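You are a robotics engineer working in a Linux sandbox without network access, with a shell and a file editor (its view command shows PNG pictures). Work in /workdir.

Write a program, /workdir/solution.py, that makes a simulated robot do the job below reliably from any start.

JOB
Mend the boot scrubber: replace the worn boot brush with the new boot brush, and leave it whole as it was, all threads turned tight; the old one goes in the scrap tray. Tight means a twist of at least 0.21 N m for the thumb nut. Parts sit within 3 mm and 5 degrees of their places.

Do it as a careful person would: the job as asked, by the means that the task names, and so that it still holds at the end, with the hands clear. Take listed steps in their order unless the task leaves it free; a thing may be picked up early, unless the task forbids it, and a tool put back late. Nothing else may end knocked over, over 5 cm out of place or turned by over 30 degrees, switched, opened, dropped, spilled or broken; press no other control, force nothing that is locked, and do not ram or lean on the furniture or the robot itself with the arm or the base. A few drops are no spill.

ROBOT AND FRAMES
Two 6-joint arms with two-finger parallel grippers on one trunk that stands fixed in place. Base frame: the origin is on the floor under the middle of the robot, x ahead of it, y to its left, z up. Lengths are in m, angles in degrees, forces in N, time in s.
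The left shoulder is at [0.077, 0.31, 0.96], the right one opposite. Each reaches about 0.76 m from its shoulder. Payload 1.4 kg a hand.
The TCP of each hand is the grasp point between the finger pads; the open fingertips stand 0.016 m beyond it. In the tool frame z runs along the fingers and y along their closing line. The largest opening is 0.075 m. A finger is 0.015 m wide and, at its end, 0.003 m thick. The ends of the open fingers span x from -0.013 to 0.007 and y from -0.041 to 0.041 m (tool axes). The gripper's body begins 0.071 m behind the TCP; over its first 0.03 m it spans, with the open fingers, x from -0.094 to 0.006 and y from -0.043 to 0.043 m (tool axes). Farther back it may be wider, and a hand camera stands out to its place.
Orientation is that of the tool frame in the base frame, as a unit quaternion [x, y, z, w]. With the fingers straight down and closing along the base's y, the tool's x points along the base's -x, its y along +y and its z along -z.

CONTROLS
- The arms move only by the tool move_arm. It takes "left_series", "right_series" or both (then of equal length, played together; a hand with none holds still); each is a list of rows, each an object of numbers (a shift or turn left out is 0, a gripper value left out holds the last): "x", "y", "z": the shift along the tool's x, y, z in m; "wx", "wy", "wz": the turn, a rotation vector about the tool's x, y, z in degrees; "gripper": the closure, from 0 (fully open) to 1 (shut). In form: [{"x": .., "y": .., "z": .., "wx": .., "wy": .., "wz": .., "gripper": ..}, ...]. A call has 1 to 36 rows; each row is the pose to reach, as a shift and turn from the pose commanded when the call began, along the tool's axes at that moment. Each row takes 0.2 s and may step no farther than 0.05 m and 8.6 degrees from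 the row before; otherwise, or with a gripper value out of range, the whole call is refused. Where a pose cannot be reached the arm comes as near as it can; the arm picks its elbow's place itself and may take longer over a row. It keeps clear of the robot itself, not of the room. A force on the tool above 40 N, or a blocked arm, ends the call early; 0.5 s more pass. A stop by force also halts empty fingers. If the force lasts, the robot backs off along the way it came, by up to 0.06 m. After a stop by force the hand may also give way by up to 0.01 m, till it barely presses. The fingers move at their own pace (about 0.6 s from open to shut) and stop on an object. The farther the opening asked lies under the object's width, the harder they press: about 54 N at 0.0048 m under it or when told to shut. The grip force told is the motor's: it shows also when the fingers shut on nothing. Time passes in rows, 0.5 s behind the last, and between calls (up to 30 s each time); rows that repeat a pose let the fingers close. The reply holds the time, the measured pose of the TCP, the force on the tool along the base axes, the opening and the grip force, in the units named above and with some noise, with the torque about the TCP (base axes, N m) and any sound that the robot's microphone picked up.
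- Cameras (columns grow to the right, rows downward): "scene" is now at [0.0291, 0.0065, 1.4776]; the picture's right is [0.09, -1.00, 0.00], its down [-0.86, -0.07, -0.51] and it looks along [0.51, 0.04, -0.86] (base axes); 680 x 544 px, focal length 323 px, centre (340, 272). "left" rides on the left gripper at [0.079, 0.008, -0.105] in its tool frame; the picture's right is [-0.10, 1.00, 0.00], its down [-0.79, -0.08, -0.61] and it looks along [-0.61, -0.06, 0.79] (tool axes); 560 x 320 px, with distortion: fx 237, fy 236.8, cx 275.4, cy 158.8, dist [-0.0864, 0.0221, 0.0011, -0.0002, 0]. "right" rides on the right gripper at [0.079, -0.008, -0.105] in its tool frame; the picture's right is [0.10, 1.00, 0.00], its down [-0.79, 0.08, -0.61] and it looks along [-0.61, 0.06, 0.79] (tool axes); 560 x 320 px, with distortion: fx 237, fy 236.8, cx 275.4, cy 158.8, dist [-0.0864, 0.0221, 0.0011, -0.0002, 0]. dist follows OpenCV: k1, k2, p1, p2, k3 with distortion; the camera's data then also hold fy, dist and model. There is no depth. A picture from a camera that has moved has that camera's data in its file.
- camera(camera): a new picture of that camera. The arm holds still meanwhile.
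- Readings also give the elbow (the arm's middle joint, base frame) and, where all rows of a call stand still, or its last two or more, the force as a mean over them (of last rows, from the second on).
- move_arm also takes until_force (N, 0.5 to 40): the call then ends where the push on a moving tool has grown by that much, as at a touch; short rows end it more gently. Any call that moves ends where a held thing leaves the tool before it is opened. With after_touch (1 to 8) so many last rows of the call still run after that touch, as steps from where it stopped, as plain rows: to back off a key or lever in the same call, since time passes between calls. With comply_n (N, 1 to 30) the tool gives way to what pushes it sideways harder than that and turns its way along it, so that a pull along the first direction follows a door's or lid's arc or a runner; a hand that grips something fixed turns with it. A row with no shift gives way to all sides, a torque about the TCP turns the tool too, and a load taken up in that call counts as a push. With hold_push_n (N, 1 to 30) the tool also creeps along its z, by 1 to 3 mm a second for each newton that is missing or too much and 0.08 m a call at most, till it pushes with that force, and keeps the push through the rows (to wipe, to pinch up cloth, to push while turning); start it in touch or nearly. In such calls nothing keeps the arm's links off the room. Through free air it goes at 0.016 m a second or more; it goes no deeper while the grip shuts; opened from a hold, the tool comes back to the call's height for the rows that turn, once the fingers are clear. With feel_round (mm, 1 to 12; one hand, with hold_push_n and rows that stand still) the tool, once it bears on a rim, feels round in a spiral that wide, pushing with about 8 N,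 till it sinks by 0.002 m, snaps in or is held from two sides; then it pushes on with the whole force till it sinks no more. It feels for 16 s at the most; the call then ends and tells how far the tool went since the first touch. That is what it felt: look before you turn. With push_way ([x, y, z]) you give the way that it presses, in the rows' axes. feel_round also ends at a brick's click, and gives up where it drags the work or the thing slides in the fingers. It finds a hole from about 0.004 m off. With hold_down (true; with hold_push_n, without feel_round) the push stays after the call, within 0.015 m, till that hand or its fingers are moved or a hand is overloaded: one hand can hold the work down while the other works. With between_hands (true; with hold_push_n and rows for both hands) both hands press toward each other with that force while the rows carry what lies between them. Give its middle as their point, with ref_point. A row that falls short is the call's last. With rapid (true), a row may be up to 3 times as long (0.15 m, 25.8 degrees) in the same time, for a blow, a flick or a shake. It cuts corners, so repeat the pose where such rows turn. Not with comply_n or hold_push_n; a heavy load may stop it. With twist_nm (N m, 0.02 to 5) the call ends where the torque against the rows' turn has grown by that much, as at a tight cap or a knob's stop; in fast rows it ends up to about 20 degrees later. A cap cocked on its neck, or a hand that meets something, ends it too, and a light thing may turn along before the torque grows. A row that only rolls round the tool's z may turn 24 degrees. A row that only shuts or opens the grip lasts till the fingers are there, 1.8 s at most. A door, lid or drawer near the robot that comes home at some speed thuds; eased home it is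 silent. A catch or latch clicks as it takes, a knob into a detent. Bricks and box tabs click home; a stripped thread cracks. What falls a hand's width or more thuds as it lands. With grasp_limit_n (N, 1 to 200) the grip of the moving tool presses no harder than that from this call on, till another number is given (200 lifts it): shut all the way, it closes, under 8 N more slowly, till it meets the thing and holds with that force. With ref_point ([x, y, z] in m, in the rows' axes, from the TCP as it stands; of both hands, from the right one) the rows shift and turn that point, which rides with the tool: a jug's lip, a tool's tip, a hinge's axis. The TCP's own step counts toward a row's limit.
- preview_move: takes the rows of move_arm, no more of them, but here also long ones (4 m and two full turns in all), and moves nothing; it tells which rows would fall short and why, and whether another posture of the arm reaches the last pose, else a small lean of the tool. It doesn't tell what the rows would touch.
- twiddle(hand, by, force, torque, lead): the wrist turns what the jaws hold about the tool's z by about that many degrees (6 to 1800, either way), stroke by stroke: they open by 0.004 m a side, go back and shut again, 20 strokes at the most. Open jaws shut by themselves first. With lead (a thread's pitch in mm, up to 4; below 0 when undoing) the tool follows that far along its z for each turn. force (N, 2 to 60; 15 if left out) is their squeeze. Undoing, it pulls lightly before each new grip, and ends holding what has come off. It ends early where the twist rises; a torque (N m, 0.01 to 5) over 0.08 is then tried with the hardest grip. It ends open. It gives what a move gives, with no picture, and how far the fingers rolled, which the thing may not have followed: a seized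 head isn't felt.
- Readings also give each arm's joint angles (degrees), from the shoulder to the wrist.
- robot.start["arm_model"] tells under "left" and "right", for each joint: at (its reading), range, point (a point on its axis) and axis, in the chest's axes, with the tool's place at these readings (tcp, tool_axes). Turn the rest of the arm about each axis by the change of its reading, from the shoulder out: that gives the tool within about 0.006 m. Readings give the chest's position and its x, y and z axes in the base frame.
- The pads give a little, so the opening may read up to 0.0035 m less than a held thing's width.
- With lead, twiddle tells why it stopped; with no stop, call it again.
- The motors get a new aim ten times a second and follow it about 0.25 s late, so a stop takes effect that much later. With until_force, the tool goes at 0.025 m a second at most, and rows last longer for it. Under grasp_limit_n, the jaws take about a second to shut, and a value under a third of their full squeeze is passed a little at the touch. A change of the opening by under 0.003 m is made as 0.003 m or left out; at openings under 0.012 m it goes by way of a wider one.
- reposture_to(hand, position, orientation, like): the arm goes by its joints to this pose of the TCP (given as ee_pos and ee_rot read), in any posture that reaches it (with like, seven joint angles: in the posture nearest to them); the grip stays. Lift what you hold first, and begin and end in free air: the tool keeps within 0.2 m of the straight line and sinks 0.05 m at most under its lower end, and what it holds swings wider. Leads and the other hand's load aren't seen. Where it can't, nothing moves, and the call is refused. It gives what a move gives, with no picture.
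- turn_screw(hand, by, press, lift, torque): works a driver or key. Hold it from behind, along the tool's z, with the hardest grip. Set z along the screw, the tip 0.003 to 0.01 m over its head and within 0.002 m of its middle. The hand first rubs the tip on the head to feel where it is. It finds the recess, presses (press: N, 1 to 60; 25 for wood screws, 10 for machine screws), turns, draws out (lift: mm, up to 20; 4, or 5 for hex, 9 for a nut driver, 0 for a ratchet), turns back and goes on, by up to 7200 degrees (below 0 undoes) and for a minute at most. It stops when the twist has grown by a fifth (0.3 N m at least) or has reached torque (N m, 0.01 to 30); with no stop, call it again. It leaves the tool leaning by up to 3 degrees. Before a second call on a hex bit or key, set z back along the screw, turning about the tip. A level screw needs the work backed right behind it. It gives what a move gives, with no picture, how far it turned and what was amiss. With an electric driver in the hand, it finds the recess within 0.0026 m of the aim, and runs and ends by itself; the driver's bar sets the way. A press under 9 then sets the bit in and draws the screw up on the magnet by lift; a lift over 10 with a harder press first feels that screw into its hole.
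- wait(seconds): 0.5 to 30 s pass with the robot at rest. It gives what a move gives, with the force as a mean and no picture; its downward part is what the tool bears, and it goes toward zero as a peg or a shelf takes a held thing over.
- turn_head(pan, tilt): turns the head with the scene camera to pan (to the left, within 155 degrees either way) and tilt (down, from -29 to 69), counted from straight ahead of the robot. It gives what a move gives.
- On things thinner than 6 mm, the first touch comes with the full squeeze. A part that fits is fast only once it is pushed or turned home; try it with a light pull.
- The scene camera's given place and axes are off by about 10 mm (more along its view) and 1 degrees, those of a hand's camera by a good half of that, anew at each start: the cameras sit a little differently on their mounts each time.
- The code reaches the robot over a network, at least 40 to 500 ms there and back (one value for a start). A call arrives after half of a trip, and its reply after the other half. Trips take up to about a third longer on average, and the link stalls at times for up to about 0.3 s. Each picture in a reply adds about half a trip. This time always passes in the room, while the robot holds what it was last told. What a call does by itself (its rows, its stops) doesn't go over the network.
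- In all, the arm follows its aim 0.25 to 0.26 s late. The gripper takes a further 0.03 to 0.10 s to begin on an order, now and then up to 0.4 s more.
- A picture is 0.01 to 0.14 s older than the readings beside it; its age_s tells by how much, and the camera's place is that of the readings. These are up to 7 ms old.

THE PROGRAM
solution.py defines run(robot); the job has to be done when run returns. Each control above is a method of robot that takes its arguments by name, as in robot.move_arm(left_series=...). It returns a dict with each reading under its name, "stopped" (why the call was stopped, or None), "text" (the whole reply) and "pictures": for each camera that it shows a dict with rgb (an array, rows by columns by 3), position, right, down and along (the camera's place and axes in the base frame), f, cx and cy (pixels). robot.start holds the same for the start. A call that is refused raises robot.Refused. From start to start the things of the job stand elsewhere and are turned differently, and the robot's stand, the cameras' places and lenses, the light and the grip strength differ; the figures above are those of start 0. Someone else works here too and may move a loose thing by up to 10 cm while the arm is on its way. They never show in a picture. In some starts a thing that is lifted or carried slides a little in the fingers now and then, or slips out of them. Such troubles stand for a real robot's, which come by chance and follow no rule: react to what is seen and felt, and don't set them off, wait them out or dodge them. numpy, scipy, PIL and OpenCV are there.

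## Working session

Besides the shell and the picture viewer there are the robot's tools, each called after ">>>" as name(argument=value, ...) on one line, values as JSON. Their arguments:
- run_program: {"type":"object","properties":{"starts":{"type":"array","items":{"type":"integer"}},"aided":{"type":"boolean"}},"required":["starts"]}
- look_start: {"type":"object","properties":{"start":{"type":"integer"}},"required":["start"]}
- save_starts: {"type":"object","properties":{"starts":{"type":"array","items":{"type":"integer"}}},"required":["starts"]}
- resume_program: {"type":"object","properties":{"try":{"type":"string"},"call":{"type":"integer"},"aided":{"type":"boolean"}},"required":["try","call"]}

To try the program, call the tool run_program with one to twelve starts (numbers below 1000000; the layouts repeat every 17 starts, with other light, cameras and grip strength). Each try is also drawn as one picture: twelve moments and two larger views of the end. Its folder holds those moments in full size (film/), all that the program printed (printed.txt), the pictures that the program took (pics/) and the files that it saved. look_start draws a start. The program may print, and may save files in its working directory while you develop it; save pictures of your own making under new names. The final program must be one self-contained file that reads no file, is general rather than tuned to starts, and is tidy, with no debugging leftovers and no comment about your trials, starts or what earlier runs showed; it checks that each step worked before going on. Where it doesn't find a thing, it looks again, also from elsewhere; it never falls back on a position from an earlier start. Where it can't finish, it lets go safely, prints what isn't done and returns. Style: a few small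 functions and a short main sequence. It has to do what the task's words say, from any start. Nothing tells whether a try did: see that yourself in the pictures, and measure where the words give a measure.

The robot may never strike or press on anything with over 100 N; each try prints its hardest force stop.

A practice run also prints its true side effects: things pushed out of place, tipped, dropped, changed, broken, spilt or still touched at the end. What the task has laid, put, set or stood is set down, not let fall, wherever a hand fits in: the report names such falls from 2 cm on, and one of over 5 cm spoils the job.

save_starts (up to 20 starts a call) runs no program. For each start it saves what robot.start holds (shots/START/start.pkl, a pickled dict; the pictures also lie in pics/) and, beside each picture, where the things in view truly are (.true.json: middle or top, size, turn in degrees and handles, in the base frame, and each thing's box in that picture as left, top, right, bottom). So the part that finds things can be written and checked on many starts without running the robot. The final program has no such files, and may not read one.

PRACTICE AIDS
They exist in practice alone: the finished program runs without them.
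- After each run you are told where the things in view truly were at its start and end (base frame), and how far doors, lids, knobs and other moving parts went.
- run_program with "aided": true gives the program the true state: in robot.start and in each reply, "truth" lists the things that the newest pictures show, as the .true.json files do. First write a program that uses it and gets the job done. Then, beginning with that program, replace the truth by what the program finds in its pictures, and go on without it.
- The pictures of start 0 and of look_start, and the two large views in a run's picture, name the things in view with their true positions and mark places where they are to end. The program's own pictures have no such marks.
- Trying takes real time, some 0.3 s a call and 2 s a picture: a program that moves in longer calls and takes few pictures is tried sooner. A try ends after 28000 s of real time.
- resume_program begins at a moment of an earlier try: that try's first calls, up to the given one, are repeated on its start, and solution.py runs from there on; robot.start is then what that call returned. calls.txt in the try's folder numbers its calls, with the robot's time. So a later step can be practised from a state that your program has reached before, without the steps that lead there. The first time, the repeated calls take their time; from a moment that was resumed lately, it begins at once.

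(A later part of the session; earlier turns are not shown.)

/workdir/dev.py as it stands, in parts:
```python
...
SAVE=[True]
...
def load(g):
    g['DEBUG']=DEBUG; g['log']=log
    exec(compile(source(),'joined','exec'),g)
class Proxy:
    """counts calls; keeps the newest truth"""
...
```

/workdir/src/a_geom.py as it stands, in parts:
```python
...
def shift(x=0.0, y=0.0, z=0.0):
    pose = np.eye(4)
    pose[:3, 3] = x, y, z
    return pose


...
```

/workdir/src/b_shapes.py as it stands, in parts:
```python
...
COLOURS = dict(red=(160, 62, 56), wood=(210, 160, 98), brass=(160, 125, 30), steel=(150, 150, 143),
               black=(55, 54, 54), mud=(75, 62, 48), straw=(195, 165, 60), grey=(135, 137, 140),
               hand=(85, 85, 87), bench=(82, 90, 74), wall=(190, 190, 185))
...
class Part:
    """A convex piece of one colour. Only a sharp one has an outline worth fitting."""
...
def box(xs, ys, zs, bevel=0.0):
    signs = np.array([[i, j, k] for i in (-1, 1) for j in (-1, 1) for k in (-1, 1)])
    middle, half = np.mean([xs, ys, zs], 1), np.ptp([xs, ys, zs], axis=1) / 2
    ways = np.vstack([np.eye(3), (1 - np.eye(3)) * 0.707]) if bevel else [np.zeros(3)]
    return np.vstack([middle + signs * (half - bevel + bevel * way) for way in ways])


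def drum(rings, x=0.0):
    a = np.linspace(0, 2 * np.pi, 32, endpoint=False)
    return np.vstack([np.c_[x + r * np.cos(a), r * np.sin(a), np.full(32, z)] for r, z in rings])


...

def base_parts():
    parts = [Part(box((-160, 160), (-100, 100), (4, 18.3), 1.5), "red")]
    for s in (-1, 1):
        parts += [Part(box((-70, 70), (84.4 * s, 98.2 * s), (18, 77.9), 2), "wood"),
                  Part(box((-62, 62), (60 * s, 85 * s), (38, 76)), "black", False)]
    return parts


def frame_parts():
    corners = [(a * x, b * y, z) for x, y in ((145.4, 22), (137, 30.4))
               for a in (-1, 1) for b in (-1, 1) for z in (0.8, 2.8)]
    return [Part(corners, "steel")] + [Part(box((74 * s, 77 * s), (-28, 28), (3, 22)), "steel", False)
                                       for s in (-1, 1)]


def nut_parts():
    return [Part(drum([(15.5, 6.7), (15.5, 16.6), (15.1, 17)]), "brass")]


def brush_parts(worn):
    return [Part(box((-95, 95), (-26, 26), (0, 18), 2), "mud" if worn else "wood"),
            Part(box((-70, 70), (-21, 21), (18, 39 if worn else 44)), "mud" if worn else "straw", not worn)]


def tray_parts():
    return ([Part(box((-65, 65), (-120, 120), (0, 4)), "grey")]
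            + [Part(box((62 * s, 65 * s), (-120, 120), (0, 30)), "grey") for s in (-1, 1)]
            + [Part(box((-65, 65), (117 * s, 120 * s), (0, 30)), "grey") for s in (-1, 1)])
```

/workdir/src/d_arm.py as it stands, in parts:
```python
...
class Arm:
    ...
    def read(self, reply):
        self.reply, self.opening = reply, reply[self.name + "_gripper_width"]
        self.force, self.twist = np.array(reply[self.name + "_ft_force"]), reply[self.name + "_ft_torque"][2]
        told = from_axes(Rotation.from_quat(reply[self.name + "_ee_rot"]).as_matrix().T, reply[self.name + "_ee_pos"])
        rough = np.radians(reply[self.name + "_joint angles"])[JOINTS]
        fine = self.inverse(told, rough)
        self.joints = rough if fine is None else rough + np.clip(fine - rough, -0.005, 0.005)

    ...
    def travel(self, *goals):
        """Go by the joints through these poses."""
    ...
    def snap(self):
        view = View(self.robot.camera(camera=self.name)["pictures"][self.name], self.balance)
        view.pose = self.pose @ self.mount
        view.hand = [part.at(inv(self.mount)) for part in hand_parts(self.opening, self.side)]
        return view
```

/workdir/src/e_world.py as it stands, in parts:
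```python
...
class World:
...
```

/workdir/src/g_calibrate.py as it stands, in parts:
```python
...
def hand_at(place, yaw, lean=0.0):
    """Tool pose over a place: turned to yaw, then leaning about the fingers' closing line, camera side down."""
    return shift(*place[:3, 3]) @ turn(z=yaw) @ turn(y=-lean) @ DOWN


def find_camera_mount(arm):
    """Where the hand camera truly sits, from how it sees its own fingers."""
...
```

```bash
cd /workdir && cat dims.py; cat solution.py; cat mont.py; ls runs/014_start10 runs/014_start10/pics | head -80; cat shots/10/pics/000_scene.true.json | head -c 3000
```

```text
import sys; sys.path.insert(0,'/workdir')
import pickle,numpy as np,dev,cv2
dev.load(globals()); dev.SAVE[0]=False
np.set_printoptions(precision=2,suppress=True,linewidth=200)
S=pickle.load(open('runs/014_start10/views.pkl','rb')); st=pickle.load(open('runs/014_start10/state_new.pkl','rb'))
def view(i):
    tag,d,poses,op,truth=S[i]; v=View.__new__(View); v.__dict__.update(d)
    v.colour=cv2.GaussianBlur((v.rgb@OPPONENT.T).astype(np.float32),(0,0),.6)
    k=1 if 14<=i<=24 else 0
    v.hand=[p.at(inv(st['arms'][k]['mount'])) for p in hand_parts(op,1-2*k)]
    return v,poses
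def base(p):
    parts=base_parts()[:5]
    for s in(-1,1):
        parts+=[Part(drum([(p['pr'],18),(p['pr'],p['ph'])],125*s),'red'),Part(drum([(p['sr'],36),(p['sr'],p['sh']-1.5),(p['sr']-1.5,p['sh'])],p['su']*s),'steel')]
    return parts
def frame(p):
    parts=[]
    for s in(-1,1):
        parts+=[Part([(s*x,b*y,z) for x,y in((p['bi'],p['w']),(p['l']-p['c'],p['w']),(p['l'],p['w']-p['c'])) for b in(-1,1) for z in(0,3)],'steel'),
                Part(box((-p['bi'],p['bi']),(p['wi']*s,p['w']*s),(0,3)),'steel'),Part(box((p['bi']*s,p['bo']*s),(-p['bw'],p['bw']),(3,p['bh'])),'steel')]
    return parts
def brush(p):
    return [Part(box((-p['l'],p['l']),(-p['w'],p['w']),(0,p['h']),p['b']),'wood'),Part(np.vstack([box((-p['bl'],p['bl']),(-p['bw'],p['bw']),(p['bh']-.1,p['bh'])),box((-p['bl0'],p['bl0']),(-p['bw0'],p['bw0']),(18,18.1))]),'straw')]
def score(v,parts,M):
    pts,n,step=visible_edges(v,[q.at(M) for q in parts],v.hand,'bench')
    uv=v.pixels(pts); f,c=match_edges(v,uv,n,step,3); miss=((uv-f)*n).sum(1)
    return (c*np.exp(-miss**2/1.)).sum(),len(c)
def tune(make,p,items,keys,step=.5,rounds=3):
    V=[(view(i)[0],g) for i,g in items]; Ms=[inv(v.pose)@g for v,g in V]
    for r in range(rounds):
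        Ms=[fit_outline(v,make(p),M,(5,5,2,.7,.7,3),v.hand,20 if r==0 else 5)[0] for (v,g),M in zip(V,Ms)]
        for k in keys:
            def sc(x):
                q=make(p|{k:x}); s=np.sum([score(v,q,M) for (v,g),M in zip(V,Ms)],0); return s[0]/s[1]
            xs=p[k]+step*np.arange(-3,4); p[k]=round(float(xs[np.argmax([sc(x) for x in xs])]),2)
        print(p,sc(p[k]))
    ims=[]
    for (v,g),M in zip(V,Ms):
        print(fit_outline(v,make(p),M,(5,5,2,.7,.7,3),v.hand,5)[1],to_vector(inv(g)@v.pose@M)*1000); ims.append(dev.overlay(*dev.FITS[-1]))
    return ims
if __name__=='__main__':
    P=lambda i,k:S[i][2][k]
    a=tune(base,dict(pr=11,ph=36,sr=4,sh=57,su=125),[(i,P(i,0)) for i in(22,23,24)],['sr','sh','su'])
    b=tune(frame,dict(l=145,w=30,c=8,wi=23,bi=72,bo=75,bw=30,bh=22),[(i,shift(.001,0,0)@P(i,1)) for i in(11,12,13)],['l','w','wi','bi','bo','bw','bh','c'])
    c=tune(brush,dict(l=95,w=26,h=18,b=2,bl=68,bw=20,bh=44,bl0=68,bw0=20),[(i,P(i,3)) for i in(25,26,27)],['l','w','h','b','bl','bw','bh','bl0','bw0'])
    cv2.imwrite('tmp/m.png',cv2.resize(np.vstack([np.hstack([a[0],a[1]]),np.hstack([b[0],b[2]]),np.hstack([c[0],c[1]])]),None,fx=.85,fy=.85,interpolation=cv2.INTER_AREA))
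import sys; sys.path.insert(0,'/workdir')
import dev,pickle; dev.load(globals())
def run(robot):
    w=dev.restore(globals(),robot,10,'/workdir/runs/012_start10/state_right.pkl'); robot=w.robot
    r=robot.wait(seconds=.5); L,R=w.arms; S=[]
    for a in w.arms: a.read(r)
    def T(tag,arm,group=None):
        v=arm.snap()
        if group: w.fit(v,group,(12,12,3,.5,.5,2),20)
        S.append((tag,v.__dict__|{'hand':None,'colour':None},[t.pose for t in w.things],arm.opening,robot.last.get('truth')))
        log(tag,robot.n,dev.short(robot.last,'frame','boot','base')); pickle.dump(S,open('views.pkl','wb'))
    def at(thing,u,z,yaw,lean): return hand_at(thing.pose@shift(u,0,z),yaw_of(thing.pose)+yaw,lean)@inv(PAD)
    L.grip(.075)
    L.travel(at(w.base,-.125,.10,90,15)); T('stud',L,w.scrubber)
    L.travel(at(w.base,-.125,.07,90,25)); T('stud2',L,w.scrubber)
    L.travel(at(w.frame,-.05,.08,0,10)); T('over',L,w.scrubber)
    L.travel(at(w.frame,0,.05,0,0)); T('over2',L,w.scrubber)
    L.line(at(w.frame,0,.02,0,0)); L.settle(at(w.frame,0,.02,0,0)); L.line(at(w.frame,0,.001,0,0)); T('pre',L); L.grip(0); T('grip',L)
    f0=w.frame.pose
    L.line(at(w.frame,0,.008,0,0),speed=.02); T('lift8',L)
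    L.line(at(w.frame,0,.03,0,0),speed=.03); T('lift30',L)
    L.line(at(w.frame,0,.07,0,0)); T('lift70',L)
    w.scrubber.remove(w.frame)
    w.frame.pose=shift(.39,.455,f0[2,3]-.037)@turn(z=0)
    L.line(at(w.frame,0,.11,0,0),speed=.12); T('above bench',L)
    L.line(at(w.frame,0,.012,0,0)); L.line(at(w.frame,0,0,0,0),touching=True,speed=.02); T('down',L); L.grip(.075); T('released',L)
    L.line(at(w.frame,0,.06,0,0)); T('up',L); L.travel(at(w.frame,-.05,.12,60,15)); T('side',L)
    L.travel(home(L)); dev.save(w,'frame')
    R.grip(.075); R.travel(at(w.base,.08,.13,90,15)); T('worn',R,w.scrubber)
    R.travel(at(w.base,.11,.07,110,30)); T('worn side',R,w.scrubber)
    R.travel(at(w.worn,0.02,.07,180,10)); T('worn over',R,w.scrubber)
    R.line(at(w.worn,0.02,.017,180,10)); T('pre',R); R.grip(0); T('grip',R)
    R.line(at(w.worn,0.02,.09,180,10),speed=.05); T('lifted',R); w.scrubber.remove(w.worn)
    w.worn.pose=level(w.tray.pose)@shift(z=.004)@turn(z=90+(180 if 0 else 0))
    w.worn.pose=shift(*w.worn.pose[:3,3])@turn(z=-180)
    R.line(at(w.worn,0.02,.11,180,10),speed=.12); T('over tray',R)
    R.line(at(w.worn,0.02,.03,180,10)); R.line(at(w.worn,0.02,.012,180,10),touching=True,speed=.02); R.grip(.07); R.line(at(w.worn,0.02,.12,180,10)); T('left',R)
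    R.travel(at(w.base,.08,.13,90,15)); T('empty',R,[w.base])
    R.travel(at(w.base,.11,.07,110,30)); T('empty side',R,[w.base])
    R.travel(at(w.base,.03,.09,170,15)); T('empty top',R,[w.base])
    R.travel(home(R)); dev.save(w,'worn')
    L.travel(at(w.new,0,.10,0,0)); T('new',L,[w.new])
    L.travel(at(w.new,0,.10,-70,20)); T('new2',L,[w.new])
    L.travel(at(w.new,0,.06,0,0)); T('new3',L,[w.new])
    dev.save(w,'new')
import sys,cv2,numpy as np
def mont(files,out,n=3,s=1.0,labels=True):
    L=[]
    for f in files:
        im=cv2.imread(f) if isinstance(f,str) else f
        im=cv2.resize(im,None,fx=s,fy=s,interpolation=cv2.INTER_CUBIC)
        if labels and isinstance(f,str): cv2.putText(im,f.split('/')[-1],(5,15),0,0.5,(0,255,255),1)
        L.append(im)
    H=max(i.shape[0] for i in L);W=max(i.shape[1] for i in L)
    L=[np.pad(i,((0,H-i.shape[0]),(0,W-i.shape[1]),(0,0))) for i in L]
    while len(L)%n: L.append(np.zeros_like(L[0]))
    cv2.imwrite(out,np.vstack([np.hstack(L[i:i+n]) for i in range(0,len(L),n)]))
if __name__=='__main__':
    mont(sys.argv[4:],sys.argv[1],int(sys.argv[2]),float(sys.argv[3]))
runs/014_start10:
calls.txt
dbg.txt
film
film.png
fits
pics
printed.txt
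solution.py
state_frame.pkl
state_new.pkl
state_worn.pkl
views.pkl

runs/014_start10/pics:
233_left.json
233_left.png
235_left.json
235_left.png
237_left.json
237_left.png
239_left.json
239_left.png
248_left.json
248_left.png
251_left.json
251_left.png
253_left.json
253_left.png
255_left.json
255_left.png
257_left.json
257_left.png
259_left.json
259_left.png
262_left.json
262_left.png
264_left.json
264_left.png
266_left.json
266_left.png
269_left.json
269_left.png
273_right.json
273_right.png
275_right.json
275_right.png
277_right.json
277_right.png
279_right.json
279_right.png
281_right.json
281_right.png
284_right.json
284_right.png
286_right.json
286_right.png
291_right.json
291_right.png
293_right.json
293_right.png
295_right.json
295_right.png
297_right.json
297_right.png
301_left.json
301_left.png
303_left.json
303_left.png
305_left.json
305_left.png
{"time_s": 0.0, "things": [{"name": "scrubber base", "centre": [0.368, 0.094, 0.819], "size": [0.32, 0.2, 0.078], "yaw": -93.0, "tilt": 0, "foot_top_z": [0.78, 0.858], "box": [251, 221, 386, 316]}, {"name": "new boot brush", "centre": [0.36, 0.354, 0.802], "size": [0.19, 0.052, 0.044], "yaw": 12.0, "tilt": 0, "foot_top_z": [0.78, 0.824], "box": [207, 233, 235, 301]}, {"name": "scraper frame", "centre": [0.368, 0.094, 0.828], "size": [0.29, 0.06, 0.022], "yaw": -93.0, "tilt": 0, "foot_top_z": [0.817, 0.839], "box": [262, 248, 380, 283]}, {"name": "thumb nut", "centre": [0.375, 0.218, 0.828], "size": [0.03, 0.03, 0.017], "yaw": -93.0, "tilt": 0, "foot_top_z": [0.82, 0.837], "box": [264, 250, 278, 263]}, {"name": "thumb nut", "centre": [0.361, -0.031, 0.828], "size": [0.03, 0.03, 0.017], "yaw": -93.0, "tilt": 0, "foot_top_z": [0.82, 0.837], "box": [365, 262, 378, 276]}, {"name": "worn boot brush", "centre": [0.368, 0.094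, 0.818], "size": [0.19, 0.052, 0.039], "yaw": -93.0, "tilt": 0, "foot_top_z": [0.799, 0.838], "box": [283, 250, 357, 282]}, {"name": "scrap", "top": [0.365, -0.188, 0.784], "size": [0.124, 0.234], "yaw": -93.0}, {"name": "scrap tray", "centre": [0.365, -0.188, 0.795], "size": [0.13, 0.24, 0.03], "yaw": -93.0, "tilt": 0, "foot_top_z": [0.78, 0.81], "box": [404, 235, 463, 330]}, {"name": "middle bench drawer", "centre": [0.406, 0.32, 0.662], "handles": [[0.219, 0.32, 0.677]], "moves": "slides", "axis": [-1.0, 0.0, 0.0], "now": 0.0, "shut_open": [0.0, 0.33], "box": [156, 315, 329, 335]}, {"name": "scrubber leaflet", "centre": [0.634, 0.021, 0.913], "size": [0.42, 0.193, 0.265], "yaw": -92.0, "tilt": 0, "foot_top_z": [0.78, 1.045], "box": [275, 92, 457, 228]}, {"name": "right bench drawer", "centre": [0.406, -0.187, 0.662], "handles": [[0.219, -0.187, 0.677]], "moves": "slides", "axis": [-1.0, 0.0, 0.0], "now": 0.0, "shut_open": [0.0, 0.33], "box": [330, 330, 512, 351]}, {"name": "olive duster", "centre": [0.606, 0.434, 0.793], "corners": [[0.67, 0.398, 0.782], [0.668, 0.496, 0.781], [0.55, 0.475, 0.782], [0.577, 0.375, 0.798]], "top_z": 0.819, "own_corners": [[0.668, 0.496, 0.781], [0.55, 0.475, 0.782], [0.549, 0.404, 0.782], [0.67, 0.398, 0.782]], "lies_open": 0.36}]}
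```

View /workdir/start0/pics/000_scene.png

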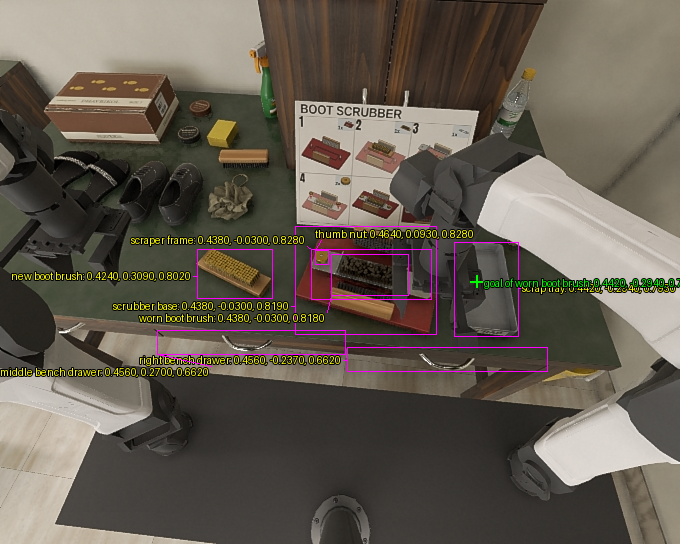

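```bash
cd /workdir && sed -i "s/Part(box((p\['bi'\]\*s,p\['bo'\]\*s)/Part(box((p['bi']*s,(p['bi']+max(.3,p['bt']))*s)/; s/bi=72,bo=75,bw=30,bh=22/bi=72,bt=2.5,bw=29,bh=22/; s/'bi','bo','bw'/'bi','bt','bw'/" dims.py && sed -i "s/    a=tune(base.*/    a=tune(base,dict(pr=11,ph=36,sr=4,sh=57,su=125),[(i,P(i,0)) for i in(22,23,24)],[],rounds=1) if 0 else [view(22)[0].rgb[:,:,::-1].repeat(2,0).repeat(2,1),view(24)[0].rgb[:,:,::-1].repeat(2,0).repeat(2,1)]/" dims.py && time python dims.py
```

```text
{'l': 145.0, 'w': 30.0, 'c': 7.5, 'wi': 23.0, 'bi': 72.0, 'bt': 1.0, 'bw': 27.5, 'bh': 20.5} 0.804056667154097
{'l': 144.5, 'w': 30.0, 'c': 7.0, 'wi': 23.0, 'bi': 72.0, 'bt': -0.5, 'bw': 26.5, 'bh': 20.5} 0.8210159550077978
{'l': 144.0, 'w': 30.0, 'c': 7.0, 'wi': 23.0, 'bi': 72.0, 'bt': -2.0, 'bw': 25.0, 'bh': 19.0} 0.824402558565193
0.9290780141843972 [-1.29  1.04  0.02 -0.19 -0.39 -4.08]
0.9135338345864662 [ 4.72  1.55  0.3  -2.53 13.04 -4.74]
0.9152542372881356 [ -3.05   4.76   0.27  -3.07 -14.15  -1.54]
{'l': 95.0, 'w': 26.0, 'h': 18.5, 'b': 2.5, 'bl': 68.5, 'bw': 20.0, 'bh': 43.5, 'bl0': 68.0, 'bw0': 21.5} 0.5996690107987199
{'l': 95.0, 'w': 26.0, 'h': 18.5, 'b': 2.5, 'bl': 69.0, 'bw': 20.0, 'bh': 43.0, 'bl0': 68.0, 'bw0': 22.0} 0.6314769295726275
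{'l': 95.0, 'w': 26.0, 'h': 18.5, 'b': 2.5, 'bl': 69.0, 'bw': 20.0, 'bh': 43.0, 'bl0': 68.0, 'bw0': 22.0} 0.6454836616696559
0.7345971563981043 [ -2.44  -0.87   5.04 -19.18  18.98   2.5 ]
0.7056277056277056 [ -0.48   0.82   2.05 -17.24  -2.68   2.18]
0.7064676616915423 [-2.29 -0.45  4.03 -2.54  3.57 -0.15]
real	0m4.096s
user	0m4.191s
sys	0m0.092s
```

View /workdir/tmp/m.png

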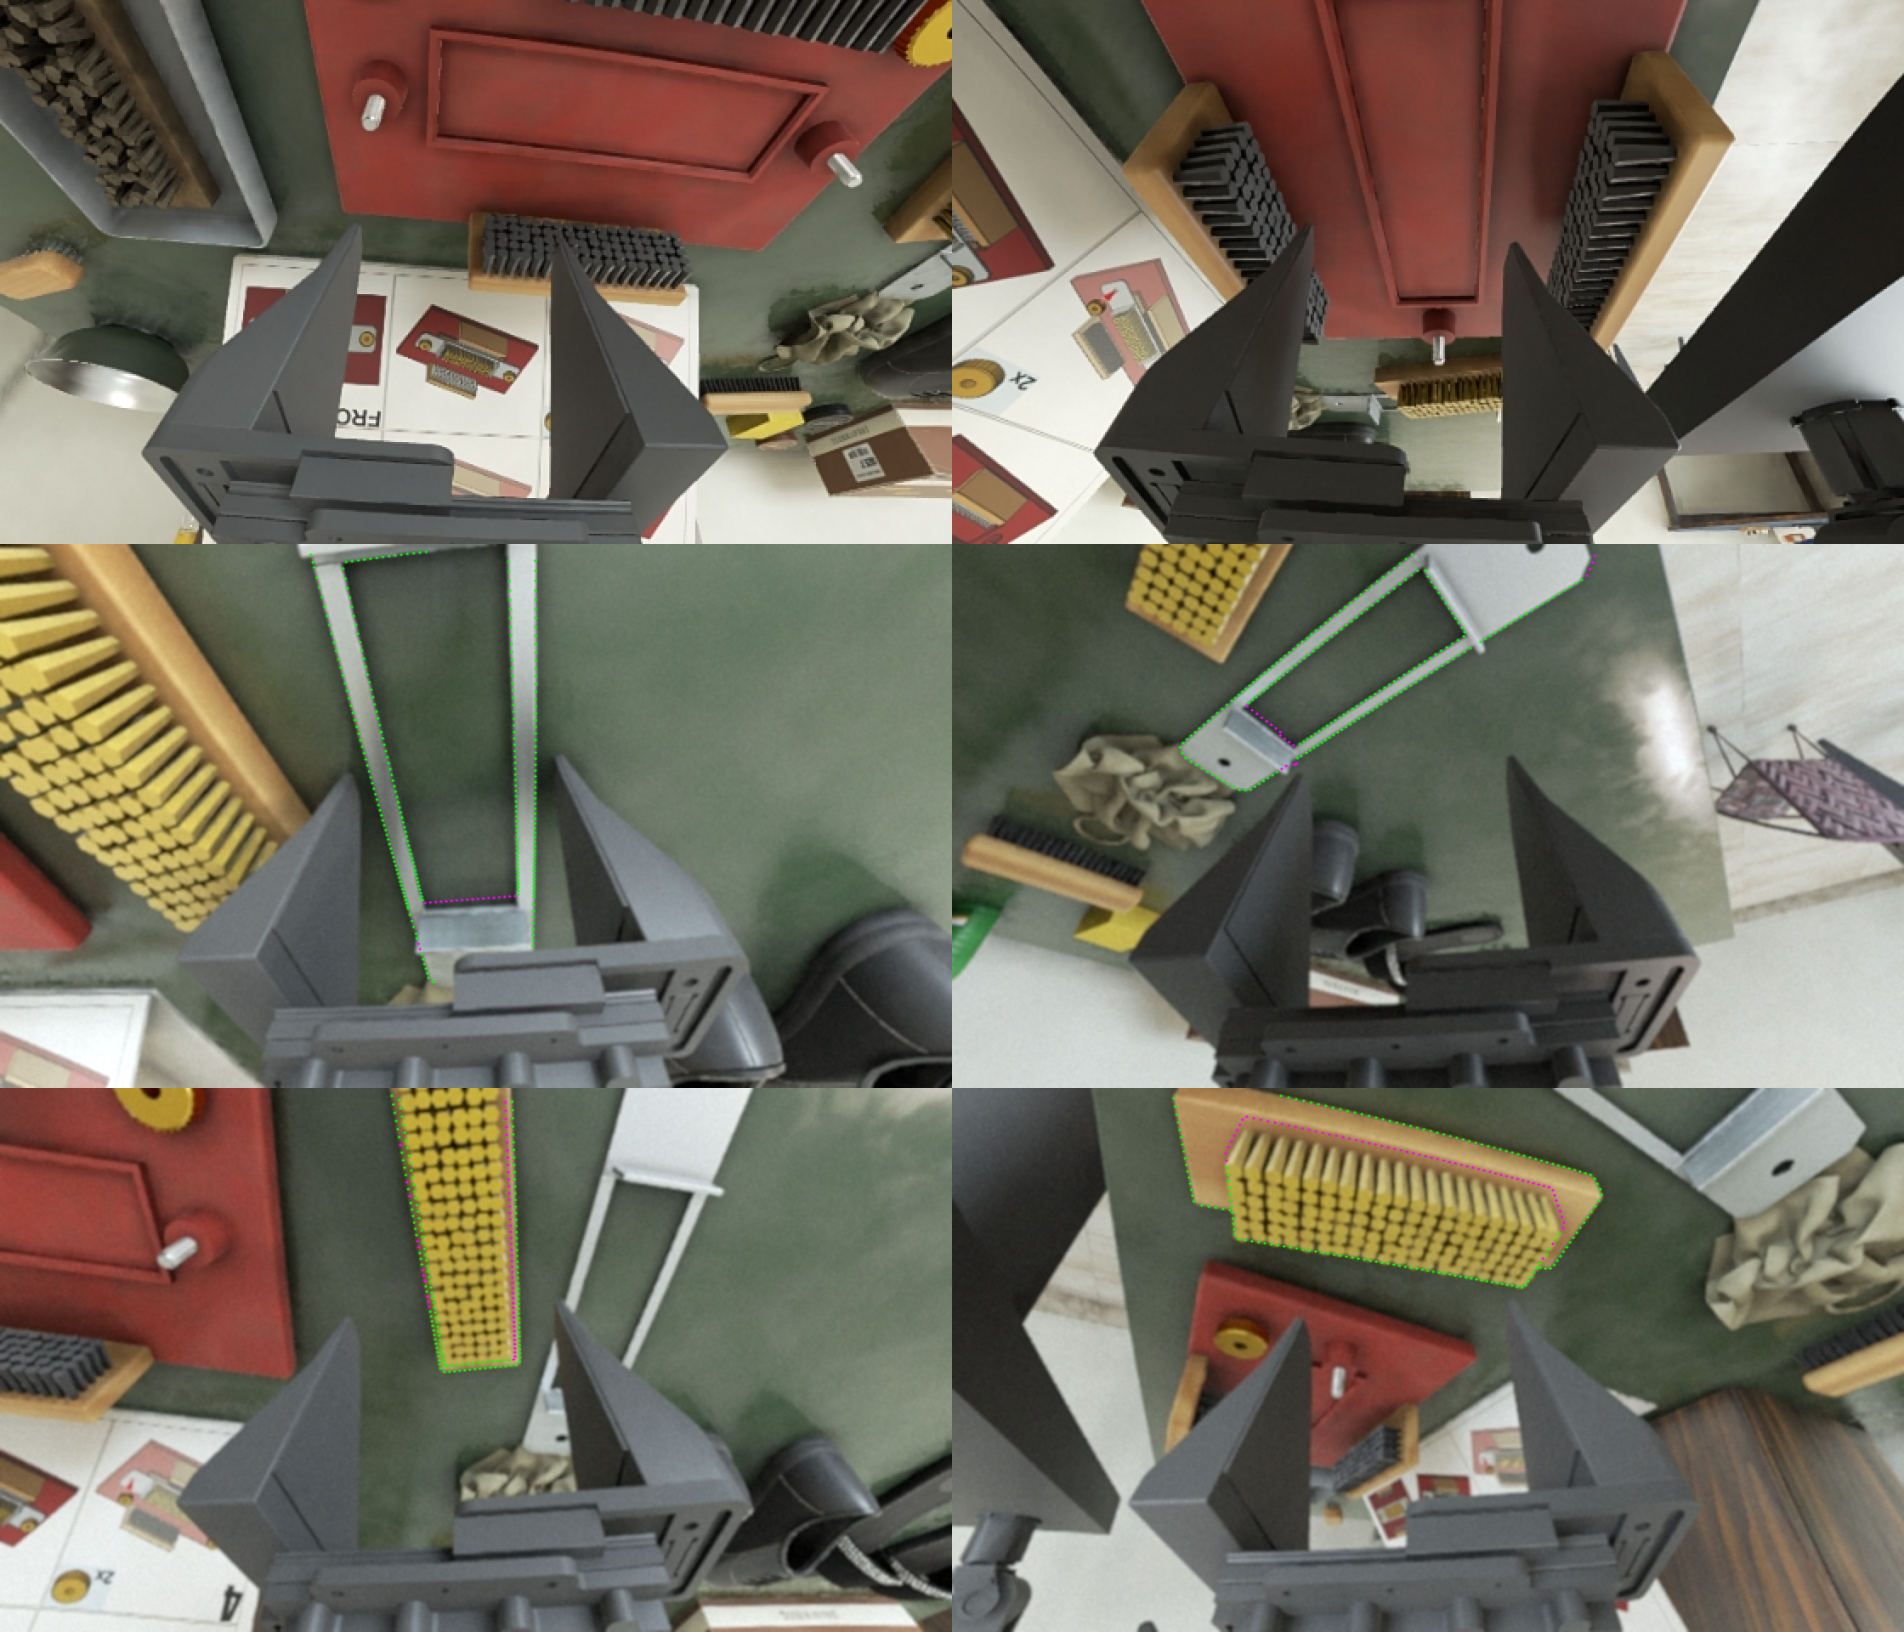

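```bash
cd /workdir && sed -i "s/bi=72,bt=2.5,bw=29,bh=22/bi=74.5,bt=3,bw=30,bh=22/" dims.py && python - <<'E'
import re
s=open('/workdir/dims.py').read()
s=s.replace("cv2.imwrite('tmp/m.png',","cv2.imwrite('tmp/m2.png',np.vstack([np.hstack([b[0],b[1]]),np.hstack([b[2],cv2.resize(b[2][100:420,380:940],None,fx=2,fy=2)])]));cv2.imwrite('tmp/m.png',")
open('/workdir/dims.py','w').write(s)
E
python dims.py
```

```text
{'l': 145.0, 'w': 30.0, 'c': 8.5, 'wi': 23.0, 'bi': 74.5, 'bt': 2.0, 'bw': 28.5, 'bh': 20.5} 0.8604082403211907
{'l': 144.5, 'w': 30.0, 'c': 8.5, 'wi': 23.0, 'bi': 74.5, 'bt': 3.5, 'bw': 27.0, 'bh': 19.5} 0.8804567588840363
{'l': 144.5, 'w': 30.0, 'c': 8.5, 'wi': 23.0, 'bi': 74.5, 'bt': 3.5, 'bw': 25.5, 'bh': 18.5} 0.8927708004199979
0.9895104895104895 [ 1.38  0.99  0.26 13.77 -5.02 -3.37]
1.0 [ 1.49  1.55  0.47  5.87 -0.58 -3.27]
0.9832635983263598 [-0.33  5.12 -0.65  3.09 -9.27  0.31]
{'l': 95.0, 'w': 26.0, 'h': 18.5, 'b': 2.5, 'bl': 68.5, 'bw': 20.0, 'bh': 43.5, 'bl0': 68.0, 'bw0': 21.5} 0.5996690107987199
{'l': 95.0, 'w': 26.0, 'h': 18.5, 'b': 2.5, 'bl': 69.0, 'bw': 20.0, 'bh': 43.0, 'bl0': 68.0, 'bw0': 22.0} 0.6314769295726275
{'l': 95.0, 'w': 26.0, 'h': 18.5, 'b': 2.5, 'bl': 69.0, 'bw': 20.0, 'bh': 43.0, 'bl0': 68.0, 'bw0': 22.0} 0.6454836616696559
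0.7345971563981043 [ -2.44  -0.87   5.04 -19.18  18.98   2.5 ]
0.7056277056277056 [ -0.48   0.82   2.05 -17.24  -2.68   2.18]
0.7064676616915423 [-2.29 -0.45  4.03 -2.54  3.57 -0.15]
```

View /workdir/tmp/m2.png

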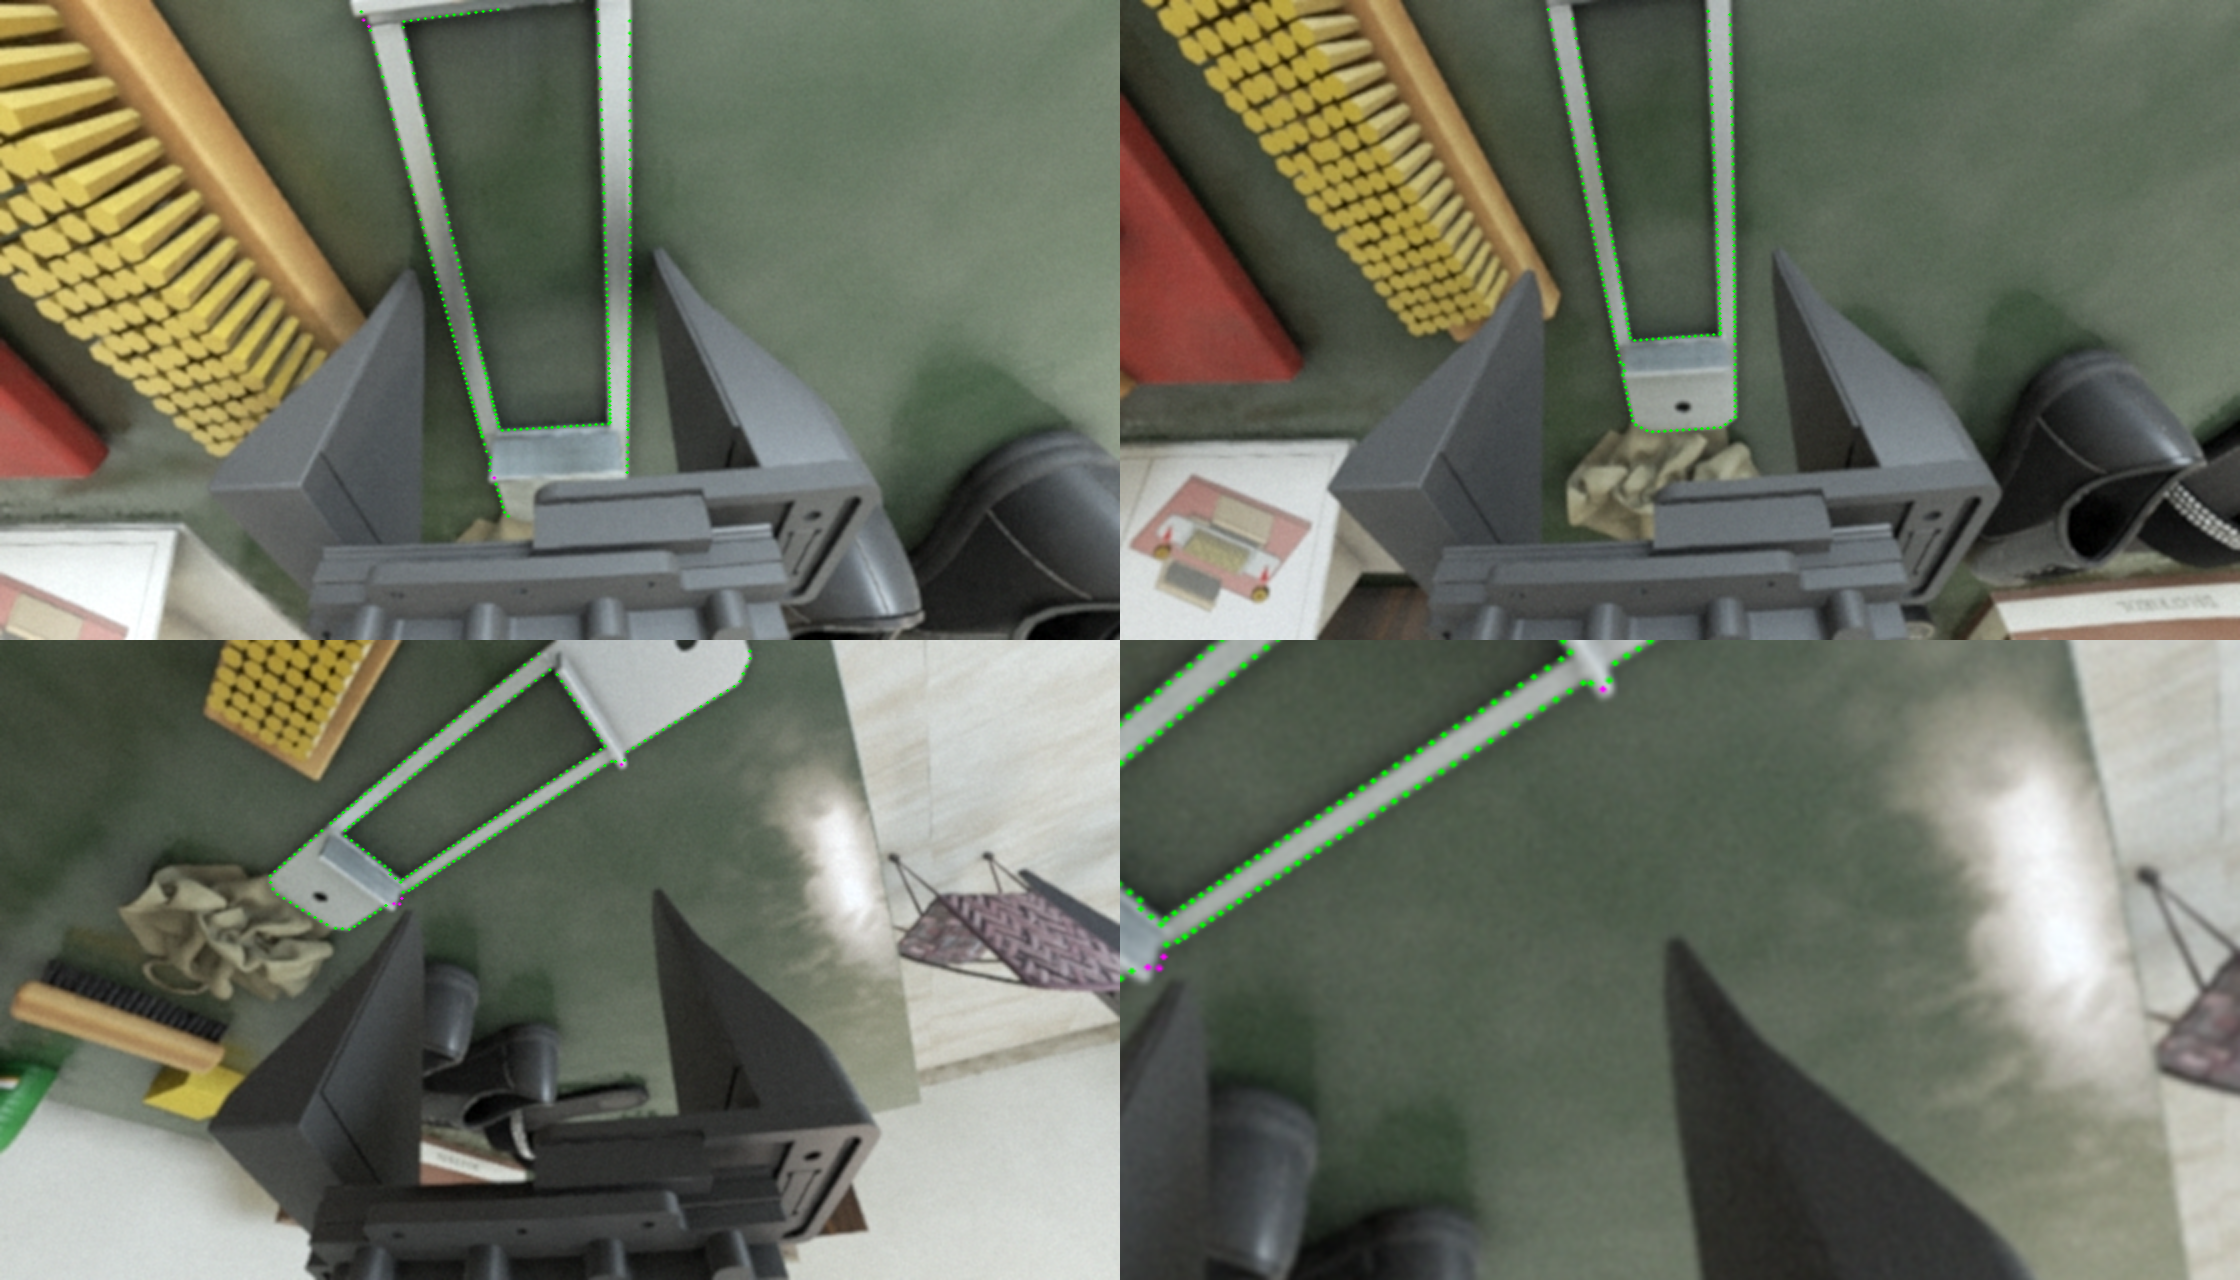

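```bash
cd /workdir && python - <<'E'
s=open('src/b_shapes.py').read()
a=s.index('def base_parts'); b=s.index('def nut_parts')
s=s[:a]+'''def base_parts():
    parts = [Part(box((-160, 160), (-100, 100), (4, 18.3), 1.5), "red")]
    for s in (-1, 1):
        parts += [Part(box((-70, 70), (84.4 * s, 98.2 * s), (18, 77.9), 2), "wood"),
                  Part(box((-62, 62), (60 * s, 85 * s), (38, 76)), "black", False),
                  Part(drum([(11, 18), (11, 36.5)], 125 * s), "red"),
                  Part(drum([(4, 36), (4, 55.5), (2.5, 57)], 125 * s), "steel")]
    return parts


def frame_parts():
    end = np.array([(x, s * y, z) for x, y in ((74.5, 30), (137, 30), (145, 22)) for s in (-1, 1) for z in (0, 3)])
    pieces = end, box((-75, 75), (23, 30), (0, 3)), box((74.5, 77.5), (-29, 29), (3, 21.5))
    return [Part(piece * [s, s, 1], "steel") for piece in pieces for s in (-1, 1)]


'''+s[b:]
a=s.index('def brush_parts'); b=s.index('def tray_parts')
s=s[:a]+'''def brush_parts(worn):
    return [Part(box((-95, 95), (-26, 26), (0, 18.3), 2), "tan" if worn else "wood"),
            Part(box((-69, 69), (-20, 20), (18, 39 if worn else 43.3)), "mud" if worn else "straw", not worn)]


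'''+s[b:]
s=s.replace('mud=(75, 62, 48),','mud=(75, 62, 48), tan=(105, 82, 52),')
open('src/b_shapes.py','w').write(s)
E
cat > solution.py <<'E'
import sys; sys.path.insert(0,'/workdir')
import dev,pickle; dev.load(globals()); dev.SAVE[0]=False
def run(robot):
    robot=dev.Proxy(robot); w=World(robot); S={}
    for a in w.arms: find_camera_mount(a)
    robot.turn_head(pan=5,tilt=56)
    r=robot.camera(camera='scene'); S['scene']=r['pictures']['scene']; S['truth']=r['truth']
    for a in w.arms:
        S[a.name+'0']=a.snap().__dict__|{'hand':None,'colour':None}
        a.travel(hand_at(shift(.36,.27*a.side,1.02),0,25))
        S[a.name]=a.snap().__dict__|{'hand':None,'colour':None}; S[a.name+'mount']=a.mount
    pickle.dump(S,open('S.pkl','wb'))
E
python -c "
import pickle
for i in range(17):
    s=pickle.load(open('/workdir/shots/%d/start.pkl'%i,'rb')); print(i,s['chest position'],s['head pan, tilt'],s['left_ee_pos'],s['right_ee_pos'])"
```

```text
0 [0.0001, 0.0001, 0.96] [5.0, 59.1] [0.2692, 0.4514, 1.0111] [0.2505, -0.1057, 1.0141]
1 [0.0, -0.0002, 0.96] [13.2, 62.8] [0.3147, 0.2396, 1.0136] [0.3967, -0.3009, 0.8849]
2 [0.0, -0.0001, 0.9601] [22.5, 59.8] [0.3207, 0.2291, 1.0138] [0.3972, -0.2992, 0.8839]
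3 [-0.0, -0.0, 0.9602] [-5.7, 58.6] [0.2584, 0.4653, 1.0113] [0.2608, -0.0787, 1.0143]
4 [-0.0, -0.0, 0.96] [-0.7, 55.5] [0.3003, 0.1432, 1.0138] [0.2564, -0.0956, 1.0135]
5 [-0.0, 0.0001, 0.96] [16.0, 59.5] [0.3023, 0.2517, 1.0131] [0.2683, -0.0476, 1.0141]
6 [0.0, -0.0, 0.9601] [4.0, 60.7] [0.2522, 0.1076, 1.0133] [0.2613, -0.0828, 1.0137]
7 [0.0, 0.0, 0.9599] [4.1, 58.5] [0.3216, 0.2314, 1.0137] [0.2639, -0.067, 1.0139]
8 [-0.0001, 0.0001, 0.9601] [9.4, 56.8] [0.2817, 0.1787, 1.0134] [0.2584, -0.091, 1.0138]
9 [0.0001, -0.0001, 0.9602] [6.5, 57.1] [0.273, 0.4483, 1.011] [0.2883, -0.1663, 1.014]
10 [0.0, 0.0, 0.9601] [5.8, 62.4] [0.3115, 0.2419, 1.0136] [0.2706, -0.0292, 1.0132]
11 [0.0001, -0.0, 0.96] [-0.8, 59.1] [0.2584, 0.0912, 1.0137] [0.2524, -0.102, 1.014]
12 [-0.0001, -0.0001, 0.9598] [1.8, 58.7] [0.3053, 0.1407, 1.014] [0.26, -0.0857, 1.0138]
13 [0.0001, 0.0001, 0.96] [-0.4, 56.4] [0.2558, 0.4684, 1.0103] [0.3036, -0.1365, 1.0142]
14 [0.0, 0.0001, 0.9601] [-9.5, 64.3] [0.2579, 0.091, 1.0142] [0.2877, -0.1715, 1.0135]
15 [-0.0, 0.0002, 0.9601] [5.4, 53.9] [0.2791, 0.1815, 1.0136] [0.2694, -0.0397, 1.0145]
16 [0.0002, -0.0, 0.9601] [-12.7, 67.0] [0.2912, 0.4158, 1.011] [0.2821, -0.1767, 1.0134]
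```

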